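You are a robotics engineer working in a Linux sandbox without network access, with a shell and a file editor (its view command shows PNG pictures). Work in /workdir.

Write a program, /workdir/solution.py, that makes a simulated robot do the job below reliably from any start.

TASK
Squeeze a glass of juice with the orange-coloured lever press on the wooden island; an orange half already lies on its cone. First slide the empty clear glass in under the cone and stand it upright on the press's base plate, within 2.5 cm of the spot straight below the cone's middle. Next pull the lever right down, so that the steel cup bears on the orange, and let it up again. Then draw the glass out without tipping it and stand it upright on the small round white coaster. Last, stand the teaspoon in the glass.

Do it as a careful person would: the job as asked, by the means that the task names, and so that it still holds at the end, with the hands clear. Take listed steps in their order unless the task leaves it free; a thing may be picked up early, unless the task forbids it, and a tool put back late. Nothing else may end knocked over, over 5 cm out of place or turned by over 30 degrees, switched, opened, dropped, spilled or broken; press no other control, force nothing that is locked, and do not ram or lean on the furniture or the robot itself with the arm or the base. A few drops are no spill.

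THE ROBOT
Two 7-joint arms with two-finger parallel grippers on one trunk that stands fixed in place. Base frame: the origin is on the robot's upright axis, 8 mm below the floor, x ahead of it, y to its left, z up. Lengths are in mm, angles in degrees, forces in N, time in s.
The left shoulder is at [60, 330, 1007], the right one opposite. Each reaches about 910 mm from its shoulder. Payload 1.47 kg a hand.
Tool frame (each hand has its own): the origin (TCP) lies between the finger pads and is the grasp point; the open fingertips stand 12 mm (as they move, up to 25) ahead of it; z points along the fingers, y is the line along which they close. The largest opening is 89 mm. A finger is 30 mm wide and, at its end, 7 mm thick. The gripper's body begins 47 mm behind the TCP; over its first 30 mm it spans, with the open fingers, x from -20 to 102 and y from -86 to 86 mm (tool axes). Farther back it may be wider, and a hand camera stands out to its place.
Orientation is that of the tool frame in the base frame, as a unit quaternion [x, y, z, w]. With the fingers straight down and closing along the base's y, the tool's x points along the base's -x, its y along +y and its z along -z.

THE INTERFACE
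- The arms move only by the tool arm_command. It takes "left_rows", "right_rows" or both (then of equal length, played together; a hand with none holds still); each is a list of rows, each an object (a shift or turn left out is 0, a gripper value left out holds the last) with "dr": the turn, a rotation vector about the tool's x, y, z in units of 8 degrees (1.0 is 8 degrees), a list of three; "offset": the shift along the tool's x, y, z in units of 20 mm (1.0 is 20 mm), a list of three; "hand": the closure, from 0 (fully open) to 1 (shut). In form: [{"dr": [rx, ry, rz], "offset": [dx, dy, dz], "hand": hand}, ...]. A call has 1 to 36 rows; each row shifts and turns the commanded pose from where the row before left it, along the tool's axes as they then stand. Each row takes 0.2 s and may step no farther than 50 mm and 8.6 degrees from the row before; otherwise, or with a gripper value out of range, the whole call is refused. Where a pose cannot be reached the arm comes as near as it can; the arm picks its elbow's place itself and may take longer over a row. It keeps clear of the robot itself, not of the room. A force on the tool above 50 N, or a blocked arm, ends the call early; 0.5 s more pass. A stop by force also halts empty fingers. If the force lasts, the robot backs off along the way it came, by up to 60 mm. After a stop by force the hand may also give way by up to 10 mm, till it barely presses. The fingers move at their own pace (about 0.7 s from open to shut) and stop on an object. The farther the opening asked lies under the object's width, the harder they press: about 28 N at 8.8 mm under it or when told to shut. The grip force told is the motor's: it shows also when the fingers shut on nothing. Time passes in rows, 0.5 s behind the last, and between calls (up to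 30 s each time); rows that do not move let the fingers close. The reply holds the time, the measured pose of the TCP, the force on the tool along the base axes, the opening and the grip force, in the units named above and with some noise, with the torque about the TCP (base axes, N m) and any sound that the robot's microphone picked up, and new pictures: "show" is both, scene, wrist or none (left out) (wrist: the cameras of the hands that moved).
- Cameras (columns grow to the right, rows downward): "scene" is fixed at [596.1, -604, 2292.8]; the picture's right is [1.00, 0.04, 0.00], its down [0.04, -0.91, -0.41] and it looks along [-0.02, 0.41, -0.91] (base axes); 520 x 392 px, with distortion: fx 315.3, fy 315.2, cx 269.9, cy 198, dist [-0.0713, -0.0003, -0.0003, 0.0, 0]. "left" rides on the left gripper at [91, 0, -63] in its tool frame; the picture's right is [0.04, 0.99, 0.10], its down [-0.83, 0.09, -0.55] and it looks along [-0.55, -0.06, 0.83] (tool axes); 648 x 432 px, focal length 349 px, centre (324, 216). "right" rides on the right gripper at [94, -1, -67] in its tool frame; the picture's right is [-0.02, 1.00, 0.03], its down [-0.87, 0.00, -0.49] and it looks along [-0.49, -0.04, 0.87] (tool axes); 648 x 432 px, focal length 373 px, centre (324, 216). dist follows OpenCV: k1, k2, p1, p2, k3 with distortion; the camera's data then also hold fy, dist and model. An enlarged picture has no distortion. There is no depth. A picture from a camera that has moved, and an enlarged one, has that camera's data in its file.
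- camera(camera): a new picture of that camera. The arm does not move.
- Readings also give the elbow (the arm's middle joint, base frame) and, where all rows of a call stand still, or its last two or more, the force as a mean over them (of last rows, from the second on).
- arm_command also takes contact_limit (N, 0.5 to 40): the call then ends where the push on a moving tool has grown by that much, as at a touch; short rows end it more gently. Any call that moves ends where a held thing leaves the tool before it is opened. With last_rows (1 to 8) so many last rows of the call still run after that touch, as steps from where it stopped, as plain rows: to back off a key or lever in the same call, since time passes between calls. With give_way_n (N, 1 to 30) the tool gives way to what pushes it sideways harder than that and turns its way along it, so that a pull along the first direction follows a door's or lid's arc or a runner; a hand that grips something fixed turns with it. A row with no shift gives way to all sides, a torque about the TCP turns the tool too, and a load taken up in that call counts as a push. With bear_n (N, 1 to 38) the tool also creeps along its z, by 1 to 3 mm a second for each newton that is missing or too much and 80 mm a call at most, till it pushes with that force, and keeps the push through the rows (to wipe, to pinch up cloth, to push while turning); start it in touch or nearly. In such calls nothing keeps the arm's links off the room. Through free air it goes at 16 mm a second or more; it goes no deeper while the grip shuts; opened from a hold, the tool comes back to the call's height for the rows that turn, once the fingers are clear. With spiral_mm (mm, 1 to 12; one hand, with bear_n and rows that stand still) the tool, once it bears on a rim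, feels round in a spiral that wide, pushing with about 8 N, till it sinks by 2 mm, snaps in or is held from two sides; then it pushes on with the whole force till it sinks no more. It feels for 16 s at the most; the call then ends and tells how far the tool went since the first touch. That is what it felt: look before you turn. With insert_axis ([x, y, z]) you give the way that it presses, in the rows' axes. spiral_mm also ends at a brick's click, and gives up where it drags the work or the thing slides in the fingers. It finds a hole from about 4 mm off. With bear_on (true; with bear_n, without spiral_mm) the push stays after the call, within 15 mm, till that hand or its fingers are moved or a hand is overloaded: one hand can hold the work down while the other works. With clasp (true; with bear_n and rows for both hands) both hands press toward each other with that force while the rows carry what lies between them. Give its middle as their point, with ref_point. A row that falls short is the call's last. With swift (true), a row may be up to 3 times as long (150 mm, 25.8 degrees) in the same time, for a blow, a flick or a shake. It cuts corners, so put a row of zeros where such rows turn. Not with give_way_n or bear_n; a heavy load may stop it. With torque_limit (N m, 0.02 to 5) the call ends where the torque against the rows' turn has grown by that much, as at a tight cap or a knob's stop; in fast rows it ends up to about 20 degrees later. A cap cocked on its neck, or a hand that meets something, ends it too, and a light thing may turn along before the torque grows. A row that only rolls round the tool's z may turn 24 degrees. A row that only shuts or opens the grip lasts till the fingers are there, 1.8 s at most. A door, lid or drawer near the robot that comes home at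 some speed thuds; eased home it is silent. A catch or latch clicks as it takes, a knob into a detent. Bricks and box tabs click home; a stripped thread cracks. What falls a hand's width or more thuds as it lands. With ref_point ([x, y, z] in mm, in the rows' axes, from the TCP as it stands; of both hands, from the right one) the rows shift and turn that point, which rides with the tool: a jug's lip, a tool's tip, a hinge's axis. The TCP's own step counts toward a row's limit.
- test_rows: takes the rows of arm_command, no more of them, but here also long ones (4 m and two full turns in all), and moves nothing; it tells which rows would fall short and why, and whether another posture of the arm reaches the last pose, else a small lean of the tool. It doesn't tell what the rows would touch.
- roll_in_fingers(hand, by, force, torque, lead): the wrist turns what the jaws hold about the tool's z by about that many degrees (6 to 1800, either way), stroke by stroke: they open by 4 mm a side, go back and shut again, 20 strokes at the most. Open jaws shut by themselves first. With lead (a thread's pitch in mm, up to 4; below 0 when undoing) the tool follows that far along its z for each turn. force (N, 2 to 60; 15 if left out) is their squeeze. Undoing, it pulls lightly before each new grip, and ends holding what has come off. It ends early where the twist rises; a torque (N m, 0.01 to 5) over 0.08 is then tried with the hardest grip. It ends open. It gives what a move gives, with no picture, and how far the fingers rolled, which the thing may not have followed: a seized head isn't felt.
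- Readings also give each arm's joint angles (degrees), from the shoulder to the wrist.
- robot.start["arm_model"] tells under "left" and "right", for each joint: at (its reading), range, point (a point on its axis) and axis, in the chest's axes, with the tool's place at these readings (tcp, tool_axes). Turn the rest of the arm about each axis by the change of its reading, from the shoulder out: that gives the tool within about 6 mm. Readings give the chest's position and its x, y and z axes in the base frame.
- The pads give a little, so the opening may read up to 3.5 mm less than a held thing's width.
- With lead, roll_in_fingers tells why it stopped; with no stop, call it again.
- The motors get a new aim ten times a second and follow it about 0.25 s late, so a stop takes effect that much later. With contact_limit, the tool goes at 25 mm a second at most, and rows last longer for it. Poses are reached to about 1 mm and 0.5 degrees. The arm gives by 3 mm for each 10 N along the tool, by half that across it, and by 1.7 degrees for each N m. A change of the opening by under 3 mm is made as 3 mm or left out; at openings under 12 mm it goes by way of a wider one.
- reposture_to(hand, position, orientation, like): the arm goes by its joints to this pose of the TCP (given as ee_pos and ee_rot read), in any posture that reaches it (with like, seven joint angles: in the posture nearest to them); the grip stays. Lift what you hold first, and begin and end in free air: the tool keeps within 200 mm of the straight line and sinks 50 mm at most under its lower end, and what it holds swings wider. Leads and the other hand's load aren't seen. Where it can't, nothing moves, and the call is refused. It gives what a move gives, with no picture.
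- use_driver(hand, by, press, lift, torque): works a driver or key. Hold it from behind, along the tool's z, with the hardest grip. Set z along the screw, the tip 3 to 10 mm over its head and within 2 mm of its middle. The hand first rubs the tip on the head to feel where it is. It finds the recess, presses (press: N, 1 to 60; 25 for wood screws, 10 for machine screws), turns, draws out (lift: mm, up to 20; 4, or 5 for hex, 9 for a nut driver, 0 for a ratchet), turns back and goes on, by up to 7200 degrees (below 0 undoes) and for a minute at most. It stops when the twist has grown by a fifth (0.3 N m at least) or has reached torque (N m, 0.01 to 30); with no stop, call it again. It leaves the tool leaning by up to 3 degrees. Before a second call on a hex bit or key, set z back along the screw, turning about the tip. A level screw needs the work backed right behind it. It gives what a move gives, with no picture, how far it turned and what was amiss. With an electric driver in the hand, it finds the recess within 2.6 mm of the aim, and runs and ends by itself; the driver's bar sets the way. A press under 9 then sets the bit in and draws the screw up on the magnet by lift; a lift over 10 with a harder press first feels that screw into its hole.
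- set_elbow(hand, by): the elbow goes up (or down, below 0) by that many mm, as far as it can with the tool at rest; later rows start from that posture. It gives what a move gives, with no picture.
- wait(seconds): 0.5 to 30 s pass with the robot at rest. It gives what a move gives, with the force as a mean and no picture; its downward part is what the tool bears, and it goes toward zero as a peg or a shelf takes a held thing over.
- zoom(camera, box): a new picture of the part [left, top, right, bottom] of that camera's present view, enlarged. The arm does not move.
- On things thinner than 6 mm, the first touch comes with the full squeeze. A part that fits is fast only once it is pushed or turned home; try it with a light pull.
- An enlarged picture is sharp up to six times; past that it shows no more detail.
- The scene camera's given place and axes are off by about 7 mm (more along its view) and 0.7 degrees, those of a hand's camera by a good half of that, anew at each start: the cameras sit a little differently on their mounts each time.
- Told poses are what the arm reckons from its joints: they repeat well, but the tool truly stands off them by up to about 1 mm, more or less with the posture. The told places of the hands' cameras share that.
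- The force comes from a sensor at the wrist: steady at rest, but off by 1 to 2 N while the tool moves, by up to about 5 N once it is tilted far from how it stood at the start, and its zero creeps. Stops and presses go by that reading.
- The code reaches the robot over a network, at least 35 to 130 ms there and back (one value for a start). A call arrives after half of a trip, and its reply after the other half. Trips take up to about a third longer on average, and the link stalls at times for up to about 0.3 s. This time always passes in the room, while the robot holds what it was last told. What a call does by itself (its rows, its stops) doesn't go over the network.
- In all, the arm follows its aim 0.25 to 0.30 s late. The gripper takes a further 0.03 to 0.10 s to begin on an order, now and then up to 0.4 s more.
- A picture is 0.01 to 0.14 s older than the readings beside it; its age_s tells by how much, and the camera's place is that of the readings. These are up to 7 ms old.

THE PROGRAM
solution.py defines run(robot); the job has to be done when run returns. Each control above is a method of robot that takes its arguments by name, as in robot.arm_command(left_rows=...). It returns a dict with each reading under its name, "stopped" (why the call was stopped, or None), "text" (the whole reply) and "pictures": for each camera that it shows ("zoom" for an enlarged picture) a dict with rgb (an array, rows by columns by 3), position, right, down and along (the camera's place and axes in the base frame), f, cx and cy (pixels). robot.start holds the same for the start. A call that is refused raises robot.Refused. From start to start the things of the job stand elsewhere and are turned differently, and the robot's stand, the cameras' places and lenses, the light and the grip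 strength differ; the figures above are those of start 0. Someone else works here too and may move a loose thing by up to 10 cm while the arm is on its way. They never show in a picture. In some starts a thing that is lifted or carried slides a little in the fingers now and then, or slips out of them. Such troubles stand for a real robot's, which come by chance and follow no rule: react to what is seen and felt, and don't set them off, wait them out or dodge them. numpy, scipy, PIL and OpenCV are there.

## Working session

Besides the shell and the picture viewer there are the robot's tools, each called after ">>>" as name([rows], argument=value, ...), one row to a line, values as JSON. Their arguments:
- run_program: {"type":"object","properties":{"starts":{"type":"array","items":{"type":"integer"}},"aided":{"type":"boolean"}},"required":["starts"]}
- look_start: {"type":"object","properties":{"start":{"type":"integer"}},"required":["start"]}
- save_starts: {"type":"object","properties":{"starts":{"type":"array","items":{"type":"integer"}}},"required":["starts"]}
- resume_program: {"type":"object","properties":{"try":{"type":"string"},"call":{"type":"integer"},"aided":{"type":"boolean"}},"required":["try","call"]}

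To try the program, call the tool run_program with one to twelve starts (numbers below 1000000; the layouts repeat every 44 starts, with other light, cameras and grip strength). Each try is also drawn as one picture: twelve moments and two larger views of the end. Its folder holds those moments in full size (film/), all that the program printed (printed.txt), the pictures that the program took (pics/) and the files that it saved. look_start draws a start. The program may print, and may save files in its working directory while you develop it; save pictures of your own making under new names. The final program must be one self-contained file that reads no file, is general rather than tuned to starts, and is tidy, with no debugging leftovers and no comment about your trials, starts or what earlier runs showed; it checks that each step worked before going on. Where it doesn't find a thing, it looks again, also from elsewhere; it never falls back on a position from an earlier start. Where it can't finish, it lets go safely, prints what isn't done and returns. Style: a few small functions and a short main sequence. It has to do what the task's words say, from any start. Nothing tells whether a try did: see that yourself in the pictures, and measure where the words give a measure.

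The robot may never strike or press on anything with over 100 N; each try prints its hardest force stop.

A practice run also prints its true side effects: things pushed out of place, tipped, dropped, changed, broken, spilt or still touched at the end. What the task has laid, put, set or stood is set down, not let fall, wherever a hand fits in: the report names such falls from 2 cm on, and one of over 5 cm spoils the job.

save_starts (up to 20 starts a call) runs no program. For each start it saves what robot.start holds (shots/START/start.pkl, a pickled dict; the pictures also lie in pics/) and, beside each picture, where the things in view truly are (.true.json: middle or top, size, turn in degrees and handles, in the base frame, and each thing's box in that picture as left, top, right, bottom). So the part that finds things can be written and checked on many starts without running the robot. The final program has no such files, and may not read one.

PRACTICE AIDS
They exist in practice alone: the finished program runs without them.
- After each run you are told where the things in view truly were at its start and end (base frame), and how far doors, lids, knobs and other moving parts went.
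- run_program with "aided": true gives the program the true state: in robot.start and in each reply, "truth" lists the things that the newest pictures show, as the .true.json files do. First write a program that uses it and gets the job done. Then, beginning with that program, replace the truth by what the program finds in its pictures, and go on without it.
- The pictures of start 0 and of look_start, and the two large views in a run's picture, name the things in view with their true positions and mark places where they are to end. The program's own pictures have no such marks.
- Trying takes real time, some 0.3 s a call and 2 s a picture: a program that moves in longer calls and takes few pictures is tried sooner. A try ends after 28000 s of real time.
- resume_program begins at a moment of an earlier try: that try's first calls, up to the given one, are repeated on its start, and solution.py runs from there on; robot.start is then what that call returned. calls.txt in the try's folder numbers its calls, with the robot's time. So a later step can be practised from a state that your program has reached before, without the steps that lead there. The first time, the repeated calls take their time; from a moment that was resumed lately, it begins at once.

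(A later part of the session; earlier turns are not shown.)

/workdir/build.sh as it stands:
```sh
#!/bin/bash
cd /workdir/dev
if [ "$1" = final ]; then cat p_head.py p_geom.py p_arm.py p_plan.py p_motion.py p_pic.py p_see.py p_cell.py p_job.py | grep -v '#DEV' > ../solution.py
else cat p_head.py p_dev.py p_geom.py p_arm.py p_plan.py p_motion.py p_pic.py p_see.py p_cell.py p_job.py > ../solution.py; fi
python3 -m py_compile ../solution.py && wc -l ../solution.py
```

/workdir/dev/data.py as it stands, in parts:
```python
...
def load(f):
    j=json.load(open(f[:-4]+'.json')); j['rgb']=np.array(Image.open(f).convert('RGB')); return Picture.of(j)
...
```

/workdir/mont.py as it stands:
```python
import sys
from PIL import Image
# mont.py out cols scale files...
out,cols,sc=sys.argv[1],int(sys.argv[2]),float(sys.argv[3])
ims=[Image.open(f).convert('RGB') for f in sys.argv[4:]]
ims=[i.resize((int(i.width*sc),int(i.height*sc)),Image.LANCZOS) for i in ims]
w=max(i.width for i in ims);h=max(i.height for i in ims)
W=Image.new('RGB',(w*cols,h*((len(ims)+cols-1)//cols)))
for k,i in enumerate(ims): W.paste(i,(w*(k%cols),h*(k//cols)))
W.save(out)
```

```bash
cd /workdir && sed -n '/^def pinch/,$p' dev/p_motion.py; sed -n 10,60p dev/p_arm.py; grep -h -A1 "   touch" runs/0{17,18,19,24,26,27,28,34}_*/log.txt | grep -v '^--' | paste - - | awk '{$1=$1};1' | cut -c1-110 | head -90
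```

```text
def pinch(tilt, flip):
    """The tool's pose in the frame of a point on the table, when the tilted fingertips pinch there."""
    axes = turn(1, 180.0 + tilt)
    corner = np.stack([-11.5 * np.clip(tilt / 12.0, -1, 1), 0 * tilt, FINGER_TIP - 3.5 + 0 * tilt], axis=-1)
    position = -rotated(axes, corner)
    position[..., 2] = 3.5 + 11.5 * np.abs(axes[..., 2, 0]) - (FINGER_TIP - 3.5) * axes[..., 2, 2]
    return pose_of(position, axes @ turn(2, 180.0 * flip))


def bumps(cell, hold, *poses):
    """An infinite cost where the spoon, held like this, meets something on the way through these poses."""
    way = np.array([pose for a, b in zip(poses, poses[1:]) for pose in between(a, b, 60.0, 25.0)])
    swept = placed(way @ np.linalg.inv(hold), [[-55, 0, 0], [0, 0, 0], [55, 0, 0]])
    return np.where(room_distance(cell, swept).min(axis=(0, 2)) < 10, np.inf, 0)


def spoon_motion(cell):
    """Pinch the end of the spoon's handle, turn the bowl down, lower it into the glass and draw back."""
    def motion(arm, u):
        tilt, lean, half = 12 * u[:, 0] ** 3, 18 * u[:, 2], cell.spoon_length / 2
        hold = pose_of([half - 13.0, 0, 0], np.eye(3)) @ pinch(tilt, u[:, 1] > 0)
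        take, axes = cell.spoon @ hold, turn(2, 180 * u[:, 3]) @ turn(1, lean - 90.0)
        tip = cell.glass + GLASS_FLOOR * UP - at_height(40 * axes[..., 0] + 4 * axes[..., 2], 0.0)
        leave = pose_of(tip + half * axes[..., 0], axes) @ hold
        raised, over = shifted(take, up=110 + 45 * u[:, 7]), shifted(leave, up=105)
        spin = Rotation.from_matrix(transposed(raised[:, :3, :3]) @ over[:, :3, :3]).as_rotvec()
        midway = raised[:, :3, :3] @ Rotation.from_rotvec(spin / 2).as_matrix()
        via = pose_of(at_height((raised + over)[:, :2, 3] / 2 + 100 * u[:, 4:6] ** 3, over[:, 2, 3]),
                      turn(2, 90 * u[:, 6] ** 3) @ midway)
        narrow, holding = {"opening": PINCH_OPENING}, {"opening": 12.0}
        inside = {"opening": 30.0, "skip": ["glass"]}
        legs = {"above": (shifted(take, up=90), {}), "near": (shifted(take, up=35), narrow),
                "take": (take, narrow), "raised": (raised, narrow), "via": (via, holding), "over": (over, holding),
                "leave": (leave, inside), "back": (shifted(leave, -80, 25), inside),
                "clear": (shifted(leave, -110, 70), inside)}
        cost = (tilt / 8) ** 2 + (lean / 25) ** 2 + 0.2 * u[:, 7] + over_the_edge(cell, via)
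        return legs, cost + bumps(cell, hold, raised, via, over)
    return motion


def fetch_motion(cell, spot, opening):
    """Pinch the spoon's handle with a leaning hand, whose pads turn it into line, and lay it down on a spot."""
    def motion(arm, u):
        tilt, skew, along = 58 * u[:, 0], (1.5 * opening - 28) * u[:, 2], 18 + 30 * u[:, 3:4]
        hold, narrow = pose_of(along * [1, 0, 0], turn(2, skew)) @ pinch(tilt, u[:, 1] > 0), {"opening": opening}
        take, leave = cell.spoon @ hold, pose_of(spot, cell.spoon[:3, :3] @ turn(2, 60 * u[:, 4] ** 3)) @ hold
        raised, over = shifted(take, up=18), shifted(leave, up=18)
        via = pose_of((raised + over)[:, :3, 3] / 2 + at_height(170 * u[:, 5:7] ** 3, 0.0), raised[:, :3, :3])
        legs = {"above": (shifted(take, -70, 30), {}), "near": (shifted(take, up=25), narrow),
                "take": (take, narrow), "raised": (raised, narrow), "via": (via, narrow), "over": (over, narrow),
                "leave": (leave, narrow), "clear": (shifted(leave, -40, 60), narrow)}
        cost = (tilt / 45) ** 2 + (skew / 15) ** 2 + u[:, 3] ** 2 + over_the_edge(cell, via)
        return legs, cost + bumps(cell, hold, raised, via, over)
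    return motion
class Arm:
    """One arm: its readings, its commands and its kinematics (joint angles in degrees, many at once)."""

    def __init__(self, robot, name, readings):
        self.robot, self.name, self.readings = robot, name, readings
        model = readings["arm_model"][name]
        self.shoulder = np.add(readings["chest position"], model["point"][0])
        self.limits = np.array(model["range"]).T
        self.signs = np.where(np.arange(7) % 2, 1.0, np.sign(model["axis"][0][2]))
        self.aim, self.camera_error = self.pose, np.zeros(3)
        self.parked = self.joints
        self.parked[0] += PARK_SWING * np.sign(self.shoulder[1])

    @property
    def joints(self):
        return self.signs * self.readings[self.name + "_joint angles"]

    @property
    def pose(self):
        axes = Rotation.from_quat(self.readings[self.name + "_ee_rot"]).as_matrix()
        return pose_of(self.readings[self.name + "_ee_pos"], axes)

    @property
    def opening(self):
        return self.readings[self.name + "_width"]

    @property
    def slack(self):
        return self.readings[self.name + "_finger_force"] < 8

    @property
    def force(self):
        return np.array(self.readings[self.name + "_force"])

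    def send(self, rows, **options):
        """Play rows; returns why they ended early, or None."""
        reply = self.robot.arm_command(**{self.name + "_rows": rows}, **options)
        self.readings.update(reply)
        _x = [l for l in reply["text"].split("\n") if l and not l.startswith(("left_", "right_", "chest", "time", "left joints", "right joints", "stops so far"))]  #DEV
        if _x or reply["stopped"]: note("      >", reply["time_s"], [l.replace("the commanded pose now lies on the row's line, as far along as the tool got", "") for l in _x])  #DEV
        return reply["stopped"] or ("out of reach" if "out of reach" in reply["text"] else None)

    def move(self, *goals, step=35.0, swing=8.0, **options):
        """Go straight from pose to pose, in rows of this size; returns why the arm stopped early, or None."""
        path = [self.aim]
        for goal in goals:
            path += between(path[-1], goal, step, swing)
        for first in range(0, len(path) - 1, 36):
            part = np.array(path[first:first + 37])
            changes = np.linalg.inv(part[:-1]) @ part[1:]
            spins = Rotation.from_matrix(changes[:, :3, :3]).as_rotvec(degrees=True)
touch -0.0 [-0.2 0. 0.2] grip 13.3 26.8 [-0.1 -0.1 0. ]
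touch -0.0 [ 0.2 0.6 -0.1] grip 14.1 23.7 [0.2 0.5 0. ]
touch 0.7 [ 0.3 -0.2 0.4] grip 14.0 27.8 [ 0.6 -0.2 0. ]
touch 0.1 [ 0.3 -0.2 0.6] grip 13.3 27.9 [ 0.7 -0.6 0.1]
touch 0.3 [-0.4 0.2 1. ] grip 13.7 26.0 [-0.1 0.5 0.4]
touch -0.4 [-0.7 0.4 1. ] grip 13.2 28.1 [-0.2 0.4 0.5]
touch -1.1 [-0.9 0.2 0.7] grip 13.2 28.2 [-0.8 0.5 0.2]
touch 0.7 [0.2 0. 1.6] grip 13.3 27.9 [-0.1 -0.2 1. ]
touch 0.1 [ 0.2 -0.5 1.2] grip 13.3 27.7 [ 0.2 -0.4 1.2]
touch 0.6 [-0.5 -0.2 0.4] grip 13.6 27.9 [-0.2 0.1 0.2]
touch 0.3 [ 0.5 -0.1 0.5] grip 13.6 27.5 [ 0.4 -0.3 0.1]
touch 1.0 [0.2 0.2 0.2] grip 13.6 27.9 [ 0.4 0.4 -0.1]
touch 17.8 [-0.2 0.1 0.2] grip 0.0 22.0 [ 0.1 0.4 -0.2]
touch 18.6 [-0.4 0.1 0.2] grip 0.0 22.2 [ 0.4 -0.2 -0.2]
touch 0.4 [-0.1 0.6 1.2] grip 12.9 27.6 [-0.1 0.6 0.8]
touch -1.3 [-0.2 -0.3 0.3] grip 14.0 27.5 [ 0. -0.4 0. ]
touch 0.2 [ 0.6 -0.2 0.6] grip 13.3 21.0 [ 0.4 -0.2 0. ]
touch -0.2 [ 0.3 -0.2 0.4] grip 13.3 21.0 [ 0.6 -0.1 -0.1]
touch 1.7 [0.1 1.8 1.5] grip 12.8 28.0 [0.1 1.7 3.4]
touch 0.1 [ 0. -0.3 0.9] grip 13.2 28.2 [-0.1 0.2 0. ]
touch 1.4 [-1.3 -0.7 1.3] grip 13.2 26.9 [-1.9 -1.5 3.3]
touch 0.0 [-0.4 -0.1 1.1] grip 13.2 27.0 [-0.4 0. 0.9]
touch 0.3 [-0.2 0.1 0.5] grip 13.2 27.8 [-0.1 0. -0.2]
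touch 0.4 [-0.4 0. 0.2] grip 13.6 27.9 [-0.1 0.1 -0.1]
touch -0.2 [ 0.6 -0.1 0.6] grip 14.0 27.9 [ 0.5 -0.2 -0.2]
touch -0.4 [-0.1 -0.5 1. ] grip 14.1 27.6 [-0.1 -0.1 0.5]
touch 0.4 [0.1 0. 0.7] grip 13.2 28.0 [0.2 0. 0.7]
touch 0.1 [0.1 0. 0.9] grip 13.2 28.0 [0.1 0.4 0.7]
touch 0.2 [-0.5 0.1 0.3] grip 13.6 27.7 [-0.2 0.4 -0.2]
touch 0.0 [ 0.1 -0.1 0.6] grip 13.5 26.9 [ 0.4 -0.2 -0.2]
touch 0.1 [ 0.1 -0.1 0.6] grip 13.5 27.0 [ 0.4 0.2 -0.1]
touch -0.0 [ 0. -0.3 0.8] grip 13.5 26.9 [ 0.3 -0.3 0.1]
touch -0.0 [ 0.3 -0.3 0.4] grip 14.1 27.7 [-0.1 -0.2 0. ]
touch 1.0 [-0.3 0.3 1.2] grip 14.1 24.6 [0.1 0.1 0.4]
touch 0.1 [ 0. -0.1 0.9] grip 14.1 23.7 [ 0.2 -0.1 0.4]
touch -0.1 [ 0.4 -0.5 0.4] grip 13.2 28.1 [ 0.8 -0.8 -0.1]
touch -0.3 [-0.1 -0.8 0.7] grip 13.2 28.4 [ 0.6 -0.4 -0.2]
touch 0.4 [-0.2 0. 0.1] grip 14.1 27.8 [-0.1 -0.3 -0.5]
touch -0.1 [ 0.1 -0.5 0.3] grip 13.3 26.6 [ 0. 0. -0.2]
touch 0.2 [-0.3 -0.5 0.1] grip 13.3 27.7 [-0.2 -0.2 -0.2]
touch 0.2 [0.3 0. 0.5] grip 13.2 27.6 [0.3 0.3 0.1]
touch 0.2 [1.2 0.4 0.7] grip 13.2 28.3 [1. 0.1 0.1]
touch -0.1 [-0.1 0.1 0.8] grip 13.2 25.6 [0. 0. 0.2]
touch 0.2 [0.4 0.2 0.5] grip 14.1 25.7 [ 0.3 -0.1 -0.3]
touch 0.1 [0.3 0. 0.5] grip 14.1 26.2 [ 0.5 -0.5 0.2]
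touch 0.2 [-0.4 0.4 0.3] grip 14.1 27.4 [-0.4 -0.2 -0.2]
touch 0.3 [-0.9 -0.3 0.9] > 363.8 ['stopped in row 1 (right hand): the held thing left the tool; the commanded
touch 0.3 [-0.7 -0.1 1. ] grip 13.3 28.1 [0.1 0.2 1.5]
touch 0.5 [-0.8 0. 1.2] grip 13.3 27.7 [-0.6 0. 0.5]
touch 1.8 [ 0.1 -0.7 0.2] grip 13.2 27.3 [ 0.4 -1.4 1.8]
touch 0.5 [ 0.2 -0.2 0.7] grip 13.2 27.7 [0.4 0.3 0.1]
touch 0.1 [-0.3 -0.1 0.8] grip 13.2 25.5 [-0.3 -0.3 0. ]
touch 0.4 [ 0.1 -0.8 0.5] grip 13.2 26.5 [ 0.5 -0.3 0. ]
touch 0.1 [-0.3 0.1 0.7] grip 13.2 28.0 [-0.2 0.5 -0.3]
touch -0.3 [-0.9 0.1 0.6] grip 13.6 28.5 [-0.5 0.2 0.2]
touch 0.4 [-0.3 0. 1. ] grip 14.0 27.3 [ 0. -0.1 0.3]
touch 0.5 [-0.5 0.1 0.4] grip 14.0 21.9 [-0.4 0. -0.2]
touch -0.2 [ 0.1 -0.4 0.4] grip 13.2 28.3 [ 0.4 -0.1 -0.3]
touch 0.3 [-0.1 0.2 0.5] grip 13.3 27.9 [-0.2 -0.3 0.1]
touch 0.1 [-0.4 -0.2 0.1] grip 13.2 25.8 [-0.8 -0.4 -0.1]
touch 0.4 [0. 1.2 0.6] grip 14.0 27.9 [0.5 0.6 0.1]
touch -1.2 [ 0.3 -0.2 0.3] grip 13.5 27.5 [ 0.1 -0.2 0.2]
touch 1.3 [-0.2 0.8 0.6] grip 13.2 27.5 [ 0.8 -0.1 2.4]
touch 0.5 [ 0.4 -0.4 0.1] grip 13.2 28.1 [ 0.3 -0.4 -0.1]
touch 0.1 [-0.3 0. 0.3] grip 14.1 27.6 [ 0.2 -0.1 0. ]
touch -0.1 [-0.1 -0.1 0. ] grip 13.1 26.0 [ 0.2 -0.1 -0.2]
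touch 0.0 [0.1 0.5 0.6] grip 13.9 23.3 [0. 0.5 0.1]
touch 0.4 [-0.7 -0.1 0.8] grip 13.6 28.0 [-0.1 0.3 0.2]
touch -0.1 [-0.2 0.5 0.4] grip 13.3 28.2 [-0.1 0.6 0. ]
touch -0.1 [0.2 0.2 0.8] grip 13.1 28.1 [-0.2 0.1 0.3]
touch -0.6 [0. 0. 0.5] grip 13.2 24.0 [ 0.2 -0.1 -0.2]
touch 0.3 [-0.2 0.3 0.6] grip 13.5 27.7 [-0.2 0.4 0.3]
touch 0.1 [-0.8 -0.1 1.5] grip 13.2 27.7 [-0.5 0.3 0.9]
touch -0.1 [ 0.4 -0.2 1. ] grip 13.7 20.5 [ 0.6 -0.4 0.2]
touch 0.0 [0. 0.8 1.2] grip 12.9 28.2 [0.1 1. 0.3]
touch -0.1 [-0.5 0.5 1. ] grip 14.1 24.1 [-0.2 0.1 0.3]
touch 0.6 [ 0.7 -0.5 0.5] grip 13.3 23.4 [ 0.4 -0.3 -0.3]
touch -0.1 [ 0. -1.1 0. ] grip 13.7 27.7 [-0.3 -0.8 -0.1]
touch -0.1 [-0.1 0.1 0.6] grip 13.5 28.0 [0.1 0.2 0.2]
touch 1.6 [ 0. -0.3 1.2] grip 0.0 17.0 [-0.1 -0.2 2.9]
touch 2.1 [0. 0.1 0.9] grip 13.3 22.9 [0.1 0. 0.1]
touch -0.2 [0.5 0. 0.9] grip 13.3 23.2 [0.7 0. 0.3]
touch 1.4 [-0.7 0.3 0.4] grip 14.0 27.3 [-0.4 0.3 0.1]
touch -0.0 [-0.1 -0.1 1. ] grip 13.5 27.7 [0.1 0.2 0.5]
touch 1.6 [ 0.3 -0.2 0.6] grip 0.0 22.4 [ 0. -0.1 3.7]
touch 1.4 [-0.2 -0.4 0.9] grip 13.6 27.8 [-0.2 0.1 0.3]
touch -0.1 [0. 0. 1.] grip 13.3 27.9 [0.1 0.2 0.7]
touch 0.1 [-0.1 -0.3 0.5] grip 13.2 27.7 [ 0.2 -0.2 0.4]
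touch 0.2 [-0.1 -0.3 0.9] grip 13.2 27.9 [0. 0. 0.1]
touch 0.8 [-0.7 -0.5 0.4] grip 14.1 26.9 [-0.5 -0.5 0.4]
```

```bash
cd /workdir && ./build.sh; python3 - <<'E'
import json
e=[(round(-json.load(open(f'/workdir/shots/{d}/pics/000_scene.json'))['along'][2],2),d,d%44) for d in range(1000,1100)]
print(sorted(e)[:21])
E
```

```text
1640 ../solution.py
[(0.51, 1071, 15), (0.52, 1000, 32), (0.54, 1044, 32), (0.57, 1049, 37), (0.59, 1088, 32), (0.59, 1098, 42), (0.61, 1026, 14), (0.62, 1027, 15), (0.62, 1031, 19), (0.62, 1079, 23), (0.65, 1010, 42), (0.65, 1075, 19), (0.66, 1008, 40), (0.66, 1053, 41), (0.68, 1009, 41), (0.7, 1012, 0), (0.72, 1070, 14), (0.73, 1017, 5), (0.73, 1052, 40), (0.74, 1096, 40), (0.81, 1035, 23)]
```

>>> run_program(starts=[147,1071,1000,1044,1049,1098,1026,1031,1079,1075,1008,1053])

```text
start 147: the program ran to its end; ended at 354 s after 268 calls; force stops 0; side effects: none; picture: runs/044_start147/film.png
truly, at the start (base frame, mm): juice glass middle [499.0, -665.0, 949.0], turned 47.0 degrees; citrus press cup stand top [652.0, -535.0, 923.0], turned 112.0 degrees; citrus press lever middle [745.0, -532.0, 1418.0], turned to -0.0 degrees (shut 0.0, open 85.0); coaster middle [220.0, -826.0, 907.0], turned 166.0 degrees; teaspoon middle [94.0, -900.0, 908.0], turned 144.0 degrees; juice glass top [499.0, -665.0, 913.0], turned 47.0 degrees; citrus press cup middle [658.0, -533.0, 1197.0], slid to 0.0 (shut 0.0, open 78.0); orange half middle [652.0, -535.0, 1095.0], turned 42.0 degrees
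truly, at the end (base frame, mm): juice glass middle [221.0, -826.0, 955.0], turned 7.0 degrees; citrus press cup stand top [652.0, -535.0, 923.0], turned 112.0 degrees; citrus press lever middle [745.0, -532.0, 1418.0], turned to -0.0 degrees (shut 0.0, open 85.0); coaster middle [220.0, -826.0, 907.0], turned 166.0 degrees; teaspoon middle [205.0, -816.0, 978.0], turned -30.0 degrees; juice glass top [221.0, -826.0, 919.0], turned 7.0 degrees
truly, parts that move: citrus press lever turns from 0 (shut) to 85 (open) degrees: -0 at the start, -0 to 85 on the way, -0 at the end; citrus press cup slides from 0 (shut) to 78 (open) mm: 0 at the start, 0 to 77 on the way, 0 at the end; cutlery drawer slides from 0 (shut) to 360 (open) mm: 0 at the start, 0 to 0 on the way, 0 at the end; spice drawer slides from 0 (shut) to 360 (open) mm: 0 at the start, 0 to 0 on the way, 0 at the end; baking drawer slides from 0 (shut) to 360 (open) mm: 71.4 at the start, 71.4 to 71.4 on the way, 71.4 at the end; kitchen scale tare button slides from 0 (shut) to 2 (open) mm: -0 at the start, -0 to -0 on the way, -0 at the end; utensil drawer slides from 0 (shut) to 360 (open) mm: 0 at the start, 0 to 0 on the way, 0 at the end; wrap drawer slides from 0 (shut) to 360 (open) mm: 0 at the start, 0 to 0 on the way, 0 at the end
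The job is done.

start 1071: the program ran to its end; ended at 357 s after 273 calls; force stops 0; side effects: none; picture: runs/044_start1071/film.png
truly, at the start (base frame, mm): juice glass middle [499.0, -665.0, 949.0], turned 47.0 degrees; citrus press cup stand top [652.0, -535.0, 923.0], turned 112.0 degrees; citrus press lever middle [745.0, -532.0, 1418.0], turned to -0.0 degrees (shut 0.0, open 85.0); coaster middle [220.0, -826.0, 907.0], turned 166.0 degrees; teaspoon middle [94.0, -900.0, 908.0], turned 144.0 degrees; juice glass top [499.0, -665.0, 913.0], turned 47.0 degrees; citrus press cup middle [658.0, -533.0, 1197.0], slid to 0.0 (shut 0.0, open 78.0); orange half middle [652.0, -535.0, 1095.0], turned 42.0 degrees
truly, at the end (base frame, mm): juice glass middle [220.0, -827.0, 955.0], turned 17.0 degrees; citrus press cup stand top [652.0, -535.0, 923.0], turned 112.0 degrees; citrus press lever middle [745.0, -532.0, 1418.0], turned to -0.0 degrees (shut 0.0, open 85.0); coaster middle [220.0, -826.0, 907.0], turned 166.0 degrees; teaspoon middle [202.0, -829.0, 979.0], turned 13.0 degrees; juice glass top [220.0, -827.0, 919.0], turned 17.0 degrees
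truly, parts that move: citrus press lever turns from 0 (shut) to 85 (open) degrees: -0 at the start, -0 to 85 on the way, -0 at the end; citrus press cup slides from 0 (shut) to 78 (open) mm: 0 at the start, 0 to 77 on the way, 0 at the end; utensil drawer slides from 0 (shut) to 360 (open) mm: 0 at the start, 0 to 0 on the way, 0 at the end; kitchen scale tare button slides from 0 (shut) to 2 (open) mm: -0 at the start, -0 to -0 on the way, -0 at the end; spice drawer slides from 0 (shut) to 360 (open) mm: 0 at the start, 0 to 0 on the way, 0 at the end; baking drawer slides from 0 (shut) to 360 (open) mm: 71.4 at the start, 71.4 to 71.4 on the way, 71.4 at the end; wrap drawer slides from 0 (shut) to 360 (open) mm: 0 at the start, 0 to 0 on the way, 0 at the end
The job is done.

start 1000: the program ran to its end; ended at 347 s after 268 calls; force stops 0; side effects: none; picture: runs/044_start1000/film.png
truly, at the start (base frame, mm): juice glass middle [357.0, -512.0, 947.0], turned 58.0 degrees; citrus press cup stand top [733.0, -391.0, 920.0], turned 117.0 degrees; citrus press lever middle [825.0, -380.0, 1416.0], turned to -0.0 degrees (shut 0.0, open 85.0); coaster middle [509.0, -480.0, 905.0], turned 164.0 degrees; teaspoon middle [381.0, -747.0, 905.0], turned -126.0 degrees; juice glass top [357.0, -512.0, 911.0], turned 58.0 degrees; citrus press cup middle [739.0, -388.0, 1195.0], slid to 0.0 (shut 0.0, open 78.0); orange half middle [733.0, -391.0, 1092.0], turned 47.0 degrees
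truly, at the end (base frame, mm): juice glass middle [511.0, -477.0, 953.0], turned 51.0 degrees; citrus press cup stand top [733.0, -391.0, 920.0], turned 117.0 degrees; citrus press lever middle [825.0, -381.0, 1416.0], turned to -0.0 degrees (shut 0.0, open 85.0); coaster middle [509.0, -480.0, 905.0], turned 164.0 degrees; teaspoon middle [494.0, -487.0, 978.0], turned 26.0 degrees; juice glass top [511.0, -477.0, 917.0], turned 51.0 degrees
truly, parts that move: citrus press lever turns from 0 (shut) to 85 (open) degrees: -0 at the start, -0 to 85 on the way, -0 at the end; citrus press cup slides from 0 (shut) to 78 (open) mm: 0 at the start, 0 to 77 on the way, 0 at the end; kitchen scale tare button slides from 0 (shut) to 2 (open) mm: -0 at the start, -0 to -0 on the way, -0 at the end; spice drawer slides from 0 (shut) to 360 (open) mm: 36.7 at the start, 36.7 to 36.7 on the way, 36.7 at the end; utensil drawer slides from 0 (shut) to 360 (open) mm: 0 at the start, 0 to 0 on the way, 0 at the end
The job is done.

start 1044: the program ran to its end; ended at 349 s after 259 calls; force stops 0; side effects: none; picture: runs/044_start1044/film.png
truly, at the start (base frame, mm): juice glass middle [357.0, -512.0, 947.0], turned 58.0 degrees; citrus press cup stand top [733.0, -391.0, 920.0], turned 117.0 degrees; citrus press lever middle [825.0, -380.0, 1416.0], turned to -0.0 degrees (shut 0.0, open 85.0); coaster middle [509.0, -480.0, 905.0], turned 164.0 degrees; teaspoon middle [381.0, -747.0, 905.0], turned -126.0 degrees; juice glass top [357.0, -512.0, 911.0], turned 58.0 degrees; citrus press cup middle [739.0, -388.0, 1195.0], slid to 0.0 (shut 0.0, open 78.0); orange half middle [733.0, -391.0, 1092.0], turned 47.0 degrees
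truly, at the end (base frame, mm): juice glass middle [509.0, -478.0, 953.0], turned 112.0 degrees; citrus press cup stand top [733.0, -391.0, 920.0], turned 117.0 degrees; citrus press lever middle [825.0, -381.0, 1416.0], turned to -0.0 degrees (shut 0.0, open 85.0); coaster middle [509.0, -480.0, 905.0], turned 164.0 degrees; teaspoon middle [512.0, -476.0, 979.0], turned -146.0 degrees; juice glass top [509.0, -478.0, 917.0], turned 112.0 degrees
truly, parts that move: citrus press lever turns from 0 (shut) to 85 (open) degrees: -0 at the start, -0 to 85 on the way, -0 at the end; citrus press cup slides from 0 (shut) to 78 (open) mm: 0 at the start, 0 to 77 on the way, 0 at the end; cutlery drawer slides from 0 (shut) to 360 (open) mm: 0 at the start, 0 to 0 on the way, 0 at the end; kitchen scale tare button slides from 0 (shut) to 2 (open) mm: -0 at the start, -0 to -0 on the way, -0 at the end; utensil drawer slides from 0 (shut) to 360 (open) mm: 0 at the start, 0 to 0 on the way, 0 at the end; spice drawer slides from 0 (shut) to 360 (open) mm: 36.7 at the start, 36.7 to 36.7 on the way, 36.7 at the end
The job is done.

start 1049: the program ran to its end; ended at 412 s after 298 calls; force stops 0; side effects: none; picture: runs/044_start1049/film.png
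truly, at the start (base frame, mm): juice glass middle [665.0, -276.0, 942.0], turned 43.0 degrees; citrus press cup stand top [564.0, -22.0, 916.0], turned 154.0 degrees; citrus press lever middle [632.0, 42.0, 1412.0], turned to -0.0 degrees (shut 0.0, open 85.0); coaster middle [438.0, -637.0, 901.0], turned 140.0 degrees; teaspoon middle [485.0, -375.0, 901.0], turned -161.0 degrees; juice glass top [665.0, -276.0, 907.0], turned 43.0 degrees; citrus press cup middle [567.0, -17.0, 1191.0], slid to 0.0 (shut 0.0, open 78.0); orange half middle [564.0, -22.0, 1088.0], turned 84.0 degrees
truly, at the end (base frame, mm): juice glass middle [436.0, -635.0, 948.0], turned 21.0 degrees; citrus press cup stand top [564.0, -22.0, 916.0], turned 154.0 degrees; citrus press lever middle [632.0, 42.0, 1412.0], turned to -0.0 degrees (shut 0.0, open 85.0); coaster middle [438.0, -637.0, 901.0], turned 140.0 degrees; teaspoon middle [443.0, -626.0, 967.0], turned -130.0 degrees; juice glass top [436.0, -635.0, 913.0], turned 21.0 degrees
truly, parts that move: citrus press lever turns from 0 (shut) to 85 (open) degrees: -0 at the start, -0 to 85 on the way, -0 at the end; citrus press cup slides from 0 (shut) to 78 (open) mm: 0 at the start, 0 to 77 on the way, 0 at the end; spice drawer slides from 0 (shut) to 360 (open) mm: 0 at the start, 0 to 0 on the way, 0 at the end
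The job is done.

start 1098: the program ran to its end; ended at 411 s after 296 calls; force stops 0; side effects: none; picture: runs/044_start1098/film.png
truly, at the start (base frame, mm): juice glass middle [397.0, -505.0, 943.0], turned -67.0 degrees; citrus press cup stand top [681.0, -311.0, 918.0], turned 106.0 degrees; citrus press lever middle [773.0, -317.0, 1413.0], turned to -0.0 degrees (shut 0.0, open 85.0); coaster middle [464.0, -738.0, 903.0], turned -5.0 degrees; teaspoon middle [209.0, -698.0, 903.0], turned -41.0 degrees; juice glass top [397.0, -505.0, 908.0], turned -67.0 degrees; citrus press cup middle [687.0, -310.0, 1193.0], slid to 0.0 (shut 0.0, open 78.0); orange half middle [681.0, -311.0, 1090.0], turned 36.0 degrees
truly, at the end (base frame, mm): juice glass middle [466.0, -741.0, 948.0], turned -87.0 degrees; citrus press cup stand top [681.0, -311.0, 918.0], turned 106.0 degrees; citrus press lever middle [773.0, -317.0, 1413.0], turned to -0.0 degrees (shut 0.0, open 85.0); coaster middle [464.0, -738.0, 903.0], turned -5.0 degrees; teaspoon middle [477.0, -743.0, 967.0], turned 170.0 degrees; juice glass top [466.0, -741.0, 914.0], turned -87.0 degrees
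truly, parts that move: citrus press lever turns from 0 (shut) to 85 (open) degrees: -0 at the start, -0 to 85 on the way, -0 at the end; citrus press cup slides from 0 (shut) to 78 (open) mm: 0 at the start, 0 to 77 on the way, 0 at the end; utensil drawer slides from 0 (shut) to 360 (open) mm: 39.5 at the start, 39.5 to 39.5 on the way, 39.5 at the end; wrap drawer slides from 0 (shut) to 360 (open) mm: 0 at the start, 0 to 0 on the way, 0 at the end; spice drawer slides from 0 (shut) to 360 (open) mm: 34.8 at the start, 34.8 to 34.8 on the way, 34.8 at the end; kitchen scale tare button slides from 0 (shut) to 2 (open) mm: -0 at the start, -0 to -0 on the way, -0 at the end
The job is done.

start 1026: the program ran to its end; ended at 442 s after 318 calls; force stops 0; side effects: none; picture: runs/044_start1026/film.png
truly, at the start (base frame, mm): juice glass middle [485.0, -616.0, 952.0], turned 89.0 degrees; citrus press cup stand top [691.0, -336.0, 925.0], turned 103.0 degrees; citrus press lever middle [782.0, -348.0, 1420.0], turned to -0.0 degrees (shut 0.0, open 85.0); coaster middle [409.0, -805.0, 910.0], turned -101.0 degrees; teaspoon middle [278.0, -581.0, 910.0], turned 15.0 degrees; juice glass top [485.0, -616.0, 916.0], turned 89.0 degrees; citrus press cup middle [697.0, -334.0, 1200.0], slid to 0.0 (shut 0.0, open 78.0); orange half middle [691.0, -336.0, 1097.0], turned 33.0 degrees
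truly, at the end (base frame, mm): juice glass middle [407.0, -804.0, 957.0], turned 66.0 degrees; citrus press cup stand top [690.0, -336.0, 925.0], turned 103.0 degrees; citrus press lever middle [782.0, -348.0, 1420.0], turned to -0.0 degrees (shut 0.0, open 85.0); coaster middle [409.0, -805.0, 910.0], turned -101.0 degrees; teaspoon middle [404.0, -816.0, 976.0], turned 78.0 degrees; juice glass top [407.0, -804.0, 921.0], turned 66.0 degrees
truly, parts that move: citrus press lever turns from 0 (shut) to 85 (open) degrees: -0 at the start, -0 to 85 on the way, -0 at the end; citrus press cup slides from 0 (shut) to 78 (open) mm: 0 at the start, 0 to 77 on the way, 0 at the end; dial turns from 0 (shut) to 355 (open) degrees: 0 at the start, 0 to 0 on the way, 0 at the end; mixer whisk turns from 0 (shut) to 180 (open) degrees: -0 at the start, -0 to -0 on the way, -0 at the end; utensil drawer slides from 0 (shut) to 360 (open) mm: 44.3 at the start, 44.3 to 44.3 on the way, 44.3 at the end; mixer head turns from 0 (shut) to 55 (open) degrees: -0 at the start, -0 to -0 on the way, -0 at the end; kitchen scale tare button slides from 0 (shut) to 2 (open) mm: -0 at the start, -0 to -0 on the way, -0 at the end; spice drawer slides from 0 (shut) to 360 (open) mm: 0 at the start, 0 to 0 on the way, 0 at the end
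Trouble: the glass has slid in the fingers
The job is done.

start 1031: the program ran to its end; ended at 406 s after 298 calls; force stops 0; side effects: none; picture: runs/044_start1031/film.png
truly, at the start (base frame, mm): juice glass middle [369.0, -580.0, 948.0], turned 38.0 degrees; citrus press cup stand top [635.0, -460.0, 924.0], turned 127.0 degrees; citrus press lever middle [724.0, -433.0, 1420.0], turned to -0.0 degrees (shut 0.0, open 85.0); coaster middle [304.0, -722.0, 909.0], turned 118.0 degrees; teaspoon middle [194.0, -955.0, 909.0], turned 65.0 degrees; juice glass top [369.0, -580.0, 914.0], turned 38.0 degrees; citrus press cup middle [640.0, -456.0, 1199.0], slid to 0.0 (shut 0.0, open 78.0); orange half middle [635.0, -460.0, 1096.0], turned 57.0 degrees; citrus press middle [651.0, -448.0, 1093.0], turned -53.0 degrees
truly, at the end (base frame, mm): juice glass middle [303.0, -721.0, 954.0], turned 40.0 degrees; citrus press cup stand top [635.0, -460.0, 924.0], turned 127.0 degrees; citrus press lever middle [724.0, -433.0, 1420.0], turned to -0.0 degrees (shut 0.0, open 85.0); coaster middle [304.0, -722.0, 909.0], turned 118.0 degrees; teaspoon middle [293.0, -738.0, 976.0], turned 63.0 degrees; juice glass top [303.0, -721.0, 920.0], turned 40.0 degrees
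truly, parts that move: citrus press lever turns from 0 (shut) to 85 (open) degrees: -0 at the start, -0 to 85 on the way, -0 at the end; citrus press cup slides from 0 (shut) to 78 (open) mm: 0 at the start, 0 to 77 on the way, 0 at the end; utensil drawer slides from 0 (shut) to 360 (open) mm: 0 at the start, 0 to 0 on the way, 0 at the end; kitchen scale tare button slides from 0 (shut) to 2 (open) mm: -0 at the start, -0 to -0 on the way, -0 at the end; wrap drawer slides from 0 (shut) to 360 (open) mm: 71.9 at the start, 71.9 to 71.9 on the way, 71.9 at the end; spice drawer slides from 0 (shut) to 360 (open) mm: 0 at the start, 0 to 0 on the way, 0 at the end; dial turns from 0 (shut) to 355 (open) degrees: 0 at the start, 0 to 0 on the way, 0 at the end; mixer whisk turns from 0 (shut) to 180 (open) degrees: -0 at the start, -0 to -0 on the way, -0 at the end
The job is done.

start 1079: the program ran to its end; ended at 405 s after 317 calls; force stops 0; side effects: none; picture: runs/044_start1079/film.png
truly, at the start (base frame, mm): juice glass middle [420.0, -481.0, 940.0], turned -157.0 degrees; citrus press cup stand top [649.0, -306.0, 915.0], turned 103.0 degrees; citrus press lever middle [741.0, -318.0, 1411.0], turned to -0.0 degrees (shut 0.0, open 85.0); coaster middle [467.0, -823.0, 900.0], turned 86.0 degrees; teaspoon middle [251.0, -678.0, 900.0], turned -168.0 degrees; juice glass top [420.0, -481.0, 906.0], turned -157.0 degrees; citrus press cup middle [655.0, -305.0, 1190.0], slid to 0.0 (shut 0.0, open 78.0); orange half middle [649.0, -306.0, 1087.0], turned 33.0 degrees; citrus press middle [669.0, -302.0, 1085.0], turned -77.0 degrees
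truly, at the end (base frame, mm): juice glass middle [465.0, -823.0, 945.0], turned 119.0 degrees; citrus press cup stand top [649.0, -306.0, 915.0], turned 103.0 degrees; citrus press lever middle [741.0, -318.0, 1411.0], turned to -0.0 degrees (shut 0.0, open 85.0); coaster middle [467.0, -823.0, 900.0], turned 86.0 degrees; teaspoon middle [464.0, -824.0, 970.0], turned 50.0 degrees
truly, parts that move: citrus press lever turns from 0 (shut) to 85 (open) degrees: -0 at the start, -0 to 85 on the way, -0 at the end; citrus press cup slides from 0 (shut) to 78 (open) mm: 0 at the start, 0 to 77 on the way, 0 at the end; kitchen scale tare button slides from 0 (shut) to 2 (open) mm: -0 at the start, -0 to -0 on the way, -0 at the end; utensil drawer slides from 0 (shut) to 360 (open) mm: 0 at the start, 0 to 0 on the way, 0 at the end; spice drawer slides from 0 (shut) to 360 (open) mm: 0 at the start, 0 to 0 on the way, 0 at the end; wrap drawer slides from 0 (shut) to 360 (open) mm: 0 at the start, 0 to 0 on the way, 0 at the end
The job is done.

start 1075: the program ran to its end; ended at 605 s after 393 calls; force stops 0; side effects: none; picture: runs/044_start1075/film.png
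truly, at the start (base frame, mm): juice glass middle [369.0, -580.0, 948.0], turned 38.0 degrees; citrus press cup stand top [635.0, -460.0, 924.0], turned 127.0 degrees; citrus press lever middle [724.0, -433.0, 1420.0], turned to -0.0 degrees (shut 0.0, open 85.0); coaster middle [304.0, -722.0, 909.0], turned 118.0 degrees; teaspoon middle [194.0, -955.0, 909.0], turned 65.0 degrees; juice glass top [369.0, -580.0, 914.0], turned 38.0 degrees; citrus press cup middle [640.0, -456.0, 1199.0], slid to 0.0 (shut 0.0, open 78.0); orange half middle [635.0, -460.0, 1096.0], turned 57.0 degrees; citrus press middle [651.0, -448.0, 1093.0], turned -53.0 degrees
truly, at the end (base frame, mm): juice glass middle [306.0, -723.0, 954.0], turned 16.0 degrees; citrus press cup stand top [635.0, -460.0, 924.0], turned 127.0 degrees; citrus press lever middle [724.0, -433.0, 1420.0], turned to -0.0 degrees (shut 0.0, open 85.0); coaster middle [304.0, -722.0, 909.0], turned 118.0 degrees; teaspoon middle [290.0, -731.0, 976.0], turned 26.0 degrees; juice glass top [306.0, -723.0, 920.0], turned 16.0 degrees
truly, parts that move: citrus press lever turns from 0 (shut) to 85 (open) degrees: -0 at the start, -0 to 85 on the way, -0 at the end; citrus press cup slides from 0 (shut) to 78 (open) mm: 0 at the start, 0 to 77 on the way, 0 at the end; cutlery drawer slides from 0 (shut) to 360 (open) mm: 0 at the start, 0 to 0 on the way, 0 at the end; utensil drawer slides from 0 (shut) to 360 (open) mm: 0 at the start, 0 to 0 on the way, 0 at the end; kitchen scale tare button slides from 0 (shut) to 2 (open) mm: -0 at the start, -0 to -0 on the way, -0 at the end; wrap drawer slides from 0 (shut) to 360 (open) mm: 71.9 at the start, 71.9 to 71.9 on the way, 71.9 at the end; spice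 drawer slides from 0 (shut) to 360 (open) mm: 0 at the start, 0 to 0 on the way, 0 at the end; mixer whisk turns from 0 (shut) to 180 (open) degrees: -0 at the start, -0 to -0 on the way, -0 at the end
Trouble: the right hand got no proper grip
Trouble: the right arm stopped: stopped in row 6 (right hand): the force on the tool changed by as much as was asked; the commanded pose now lies on the row's line, as far along as the tool got
Trouble: the right hand got no proper grip
Trouble: the right hand got no proper grip
Trouble: the right hand got no proper grip
The job is done.

start 1008: the program ran to its end; ended at 380 s after 289 calls; force stops 0; side effects: none; picture: runs/044_start1008/film.png
truly, at the start (base frame, mm): juice glass middle [582.0, -578.0, 945.0], turned 140.0 degrees; citrus press cup stand top [685.0, -401.0, 921.0], turned 130.0 degrees; citrus press lever middle [772.0, -369.0, 1416.0], turned to -0.0 degrees (shut 0.0, open 85.0); coaster middle [386.0, -806.0, 906.0], turned 10.0 degrees; teaspoon middle [257.0, -730.0, 906.0], turned 36.0 degrees; juice glass top [582.0, -578.0, 911.0], turned 140.0 degrees; citrus press cup middle [690.0, -397.0, 1196.0], slid to 0.0 (shut 0.0, open 78.0); orange half middle [685.0, -401.0, 1093.0], turned 60.0 degrees
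truly, at the end (base frame, mm): juice glass middle [393.0, -800.0, 951.0], turned 110.0 degrees; citrus press cup stand top [685.0, -401.0, 921.0], turned 130.0 degrees; citrus press lever middle [772.0, -369.0, 1416.0], turned to -0.0 degrees (shut 0.0, open 85.0); coaster middle [386.0, -806.0, 906.0], turned 10.0 degrees; teaspoon middle [396.0, -819.0, 974.0], turned 103.0 degrees
truly, parts that move: citrus press lever turns from 0 (shut) to 85 (open) degrees: -0 at the start, -0 to 84.5 on the way, -0 at the end; citrus press cup slides from 0 (shut) to 78 (open) mm: 0 at the start, 0 to 76.6 on the way, 0 at the end; spice drawer slides from 0 (shut) to 360 (open) mm: 33 at the start, 33 to 33 on the way, 33 at the end; kitchen scale tare button slides from 0 (shut) to 2 (open) mm: -0 at the start, -0 to -0 on the way, -0 at the end; utensil drawer slides from 0 (shut) to 360 (open) mm: 0 at the start, 0 to 0 on the way, 0 at the end
The job is done.

start 1053: the program ran to its end; ended at 424 s after 304 calls; force stops 0; side effects: none; picture: runs/044_start1053/film.png
truly, at the start (base frame, mm): juice glass middle [746.0, 453.0, 949.0], turned 109.0 degrees; citrus press cup stand top [503.0, 680.0, 925.0], turned -172.0 degrees; citrus press lever middle [523.0, 770.0, 1420.0], turned to -0.0 degrees (shut 0.0, open 85.0); coaster middle [808.0, 228.0, 910.0], turned -86.0 degrees; teaspoon middle [792.0, 380.0, 910.0], turned -131.0 degrees; juice glass top [746.0, 453.0, 915.0], turned 109.0 degrees; citrus press cup middle [502.0, 686.0, 1200.0], slid to 0.0 (shut 0.0, open 78.0); orange half middle [503.0, 680.0, 1097.0], turned 118.0 degrees
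truly, at the end (base frame, mm): juice glass middle [809.0, 233.0, 955.0], turned 93.0 degrees; citrus press cup stand top [503.0, 680.0, 925.0], turned -172.0 degrees; citrus press lever middle [523.0, 770.0, 1420.0], turned to -0.0 degrees (shut 0.0, open 85.0); coaster middle [808.0, 228.0, 910.0], turned -86.0 degrees; teaspoon middle [793.0, 222.0, 979.0], turned 39.0 degrees
truly, parts that move: citrus press lever turns from 0 (shut) to 85 (open) degrees: -0 at the start, -0 to 85 on the way, -0 at the end; citrus press cup slides from 0 (shut) to 78 (open) mm: 0 at the start, 0 to 77 on the way, 0 at the end; cutlery drawer slides from 0 (shut) to 360 (open) mm: 0 at the start, 0 to 0 on the way, 0 at the end; spice drawer slides from 0 (shut) to 360 (open) mm: 0 at the start, 0 to 0 on the way, 0 at the end; kitchen scale tare button slides from 0 (shut) to 2 (open) mm: -0 at the start, -0 to -0 on the way, -0 at the end
The job is done.
```

```bash
cd /workdir; sed -n '/STEP put_spoon/,$p' runs/044_start1075/log.txt | grep -E "STEP|TROUBLE|see spoon|touch|grip|plan" | cut -c1-150 | head -70; grep -E "camera|table|measured" runs/044_start1075/log.txt | head
```

```text
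STEP put_spoon_in_glass 326.5
plan spoon_motion right 10.6 400 [-0.86, 0.75, -0.13, -0.65, 0.63, -0.12]
      see spoon hand [ 193.9 -955.1  906.7] off [-3.5  0.3] h -115.5 size 0.992 score 0.92
      see spoon hand [ 193.7 -954.8  906.7] off [-0.2  0.3] h -115.5 size 0.991 score 0.56
   touch 9.1 [-1.6  1.4  1. ]
   grip 0.0 22.6 [-0.6 -0.2 -0.1]
TROUBLE the right hand got no proper grip
      see spoon scene [ 197.3 -955.7  906.7] off [ 3.6 -0.9] h -114.9 size 0.974 score 0.65
STEP put_spoon_in_glass 365.6
plan spoon_motion right 11.0 400 [-0.82, 0.69, -0.35, -0.6, 0.22, -0.47]
      see spoon hand [ 193.7 -955.1  906.7] off [-3.6  0.6] h -115.6 size 0.988 score 0.95
      see spoon hand [ 193.4 -955.   906.7] off [-0.3  0.1] h -115.5 size 0.990 score 0.60
TROUBLE the right arm stopped: stopped in row 6 (right hand): the force on the tool changed by as much as was asked; the commanded pose now lies on th
      see spoon scene [ 197.4 -955.5  906.7] off [ 4.  -0.5] h -115.1 size 0.970 score 0.64
STEP put_spoon_in_glass 400.5
plan spoon_motion right 10.4 400 [-0.8, 0.97, 0.47, -0.68, 0.66, -0.34]
      see spoon hand [ 193.8 -955.2  906.7] off [-3.6  0.3] h -115.5 size 0.996 score 0.96
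      see spoon hand [ 193.8 -954.8  906.7] off [0.  0.4] h -115.6 size 0.986 score 0.64
   touch 10.3 [-1.6  0.6  0.7]
   grip 0.0 22.2 [-0.7  0.   0.1]
TROUBLE the right hand got no proper grip
      see spoon scene [ 197.4 -955.6  906.7] off [ 3.6 -0.7] h -115.1 size 0.972 score 0.66
STEP put_spoon_in_glass 436.2
plan spoon_motion right 9.5 400 [-0.9, 0.49, 0.09, -0.7, 0.84, 0.31]
      see spoon hand [ 193.9 -955.   906.7] off [-3.5  0.5] h -115.5 size 0.993 score 0.94
      see spoon hand [ 193.5 -955.   906.7] off [-0.4  0. ] h -115.6 size 0.991 score 0.50
   touch 9.0 [-0.5  0.2  0.2]
   grip 0.0 22.7 [-0.7  0.1 -0.2]
TROUBLE the right hand got no proper grip
      see spoon scene [ 197.4 -955.6  906.7] off [ 3.9 -0.6] h -115.0 size 0.972 score 0.66
STEP put_spoon_in_glass 470.1
plan spoon_motion right 9.8 400 [-0.9, 0.33, 0.89, -0.67, 0.64, -0.43]
      see spoon hand [ 193.8 -954.8  906.7] off [-3.5  0.8] h -115.5 size 0.989 score 0.94
      see spoon hand [ 193.8 -954.6  906.7] off [-0.   0.1] h -115.4 size 0.990 score 0.48
   touch 8.9 [-1.   0.7  0.6]
   grip 0.0 20.2 [-0.7  0.3 -0.2]
TROUBLE the right hand got no proper grip
      see spoon scene [ 197.4 -955.6  906.7] off [ 3.5 -0.9] h -115.0 size 0.973 score 0.64
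STEP put_spoon_in_glass 505.6
plan fetch_motion right 4.0 400 [-0.54, -0.3, 0.22, -0.44, 0.54, -0.74]
      see spoon hand [ 194.  -953.5  906.7] off [-3.3  2. ] h -116.4 size 0.937 score 0.71
      see spoon hand [ 193.5 -954.5  906.7] off [-0.5 -0.9] h -116.5 size 0.940 score 0.54
   touch 1.3 [-1.2  1.3  1.1]
   grip 13.3 28.2 [-1.   0.6  0.9]
      see spoon scene [ 163.9 -799.8  906.7] off [ 0.9 -1.2] h -92.7 size 0.979 score 0.79
STEP put_spoon_in_glass 554.6
plan spoon_motion right 2.5 400 [-0.24, 0.85, 0.12, 0.15, -0.9, 0.91]
      see spoon hand [ 162.4 -798.2  906.7] off [-1.5  1.7] h -93.0 size 0.985 score 1.01
      see spoon hand [ 112.2 -790.2  906.7] off [-50.2   8. ] h -78.5 size 0.976 score 0.26
      see spoon scene [ 103.2 -791.1  906.7] off [-59.2   7. ] h -76.0 size 0.981 score 0.65
      see spoon hand [ 101.4 -787.9  906.7] off [-1.8  3.2] h -75.9 size 0.993 score 0.90
   touch -0.0 [-0.3 -0.3  0.5]
   grip 13.3 27.8 [-0.5 -0.5 -0.1]
STEP touch_table 53.3
camera left [-2.3 -0.1 -1.3] 0.37
camera right [  4.9   1.7 -12.2] 0.35
table 906.7 [-0.4 -0.1  0.5]
measured press [ 650.6 -449.   906.7] scene error [ 15.7 -28.9   0. ]
measured coaster [ 303.1 -723.9  906.7] scene error [  9.2 -24.7   0. ]
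```

```bash
cd /workdir && sed -n '/STEP put_spoon/,$p' runs/044_start1075/log.txt | head -12 | cut -c1-200; ls runs/044_start1075/film; F=$(ls runs/044_start1075/pics/*right.png | tail -15 | head -2); python3 mont.py pics/m.png 3 1 $F $(ls runs/044_start1075/film/*.png | sed -n '8,11p')
```

```text
STEP put_spoon_in_glass 326.5
plan spoon_motion right 10.6 400 [-0.86, 0.75, -0.13, -0.65, 0.63, -0.12]
      see spoon hand [ 193.9 -955.1  906.7] off [-3.5  0.3] h -115.5 size 0.992 score 0.92
   near [  171.5 -1000.9   966.5] w 35.7 F [-0.6 -0.2  0.3]
      see spoon hand [ 193.7 -954.8  906.7] off [-0.2  0.3] h -115.5 size 0.991 score 0.56
      > 342.2 ['stopped in row 3 (right hand): the force on the tool changed by as much as was asked; ']
   touch 9.1 [-1.6  1.4  1. ]
   grip 0.0 22.6 [-0.6 -0.2 -0.1]
TROUBLE the right hand got no proper grip
park right 2.0 [10. -4. -2. -1. -4.  3.  6.]
      see press scene [ 650.7 -448.8  906.7] off [0.1 0.2] h -52.3 size 1.005 score 0.89
      see glass scene [ 307.1 -723.4  912.2] off [-0.1 -0.1] h 0.0 size 0.949 score 0.66
00_0s.png
01_49s.png
02_81s.png
03_102s.png
04_144s.png
05_195s.png
06_257s.png
07_341s.png
08_432s.png
09_492s.png
10_550s.png
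11_605s.png
```

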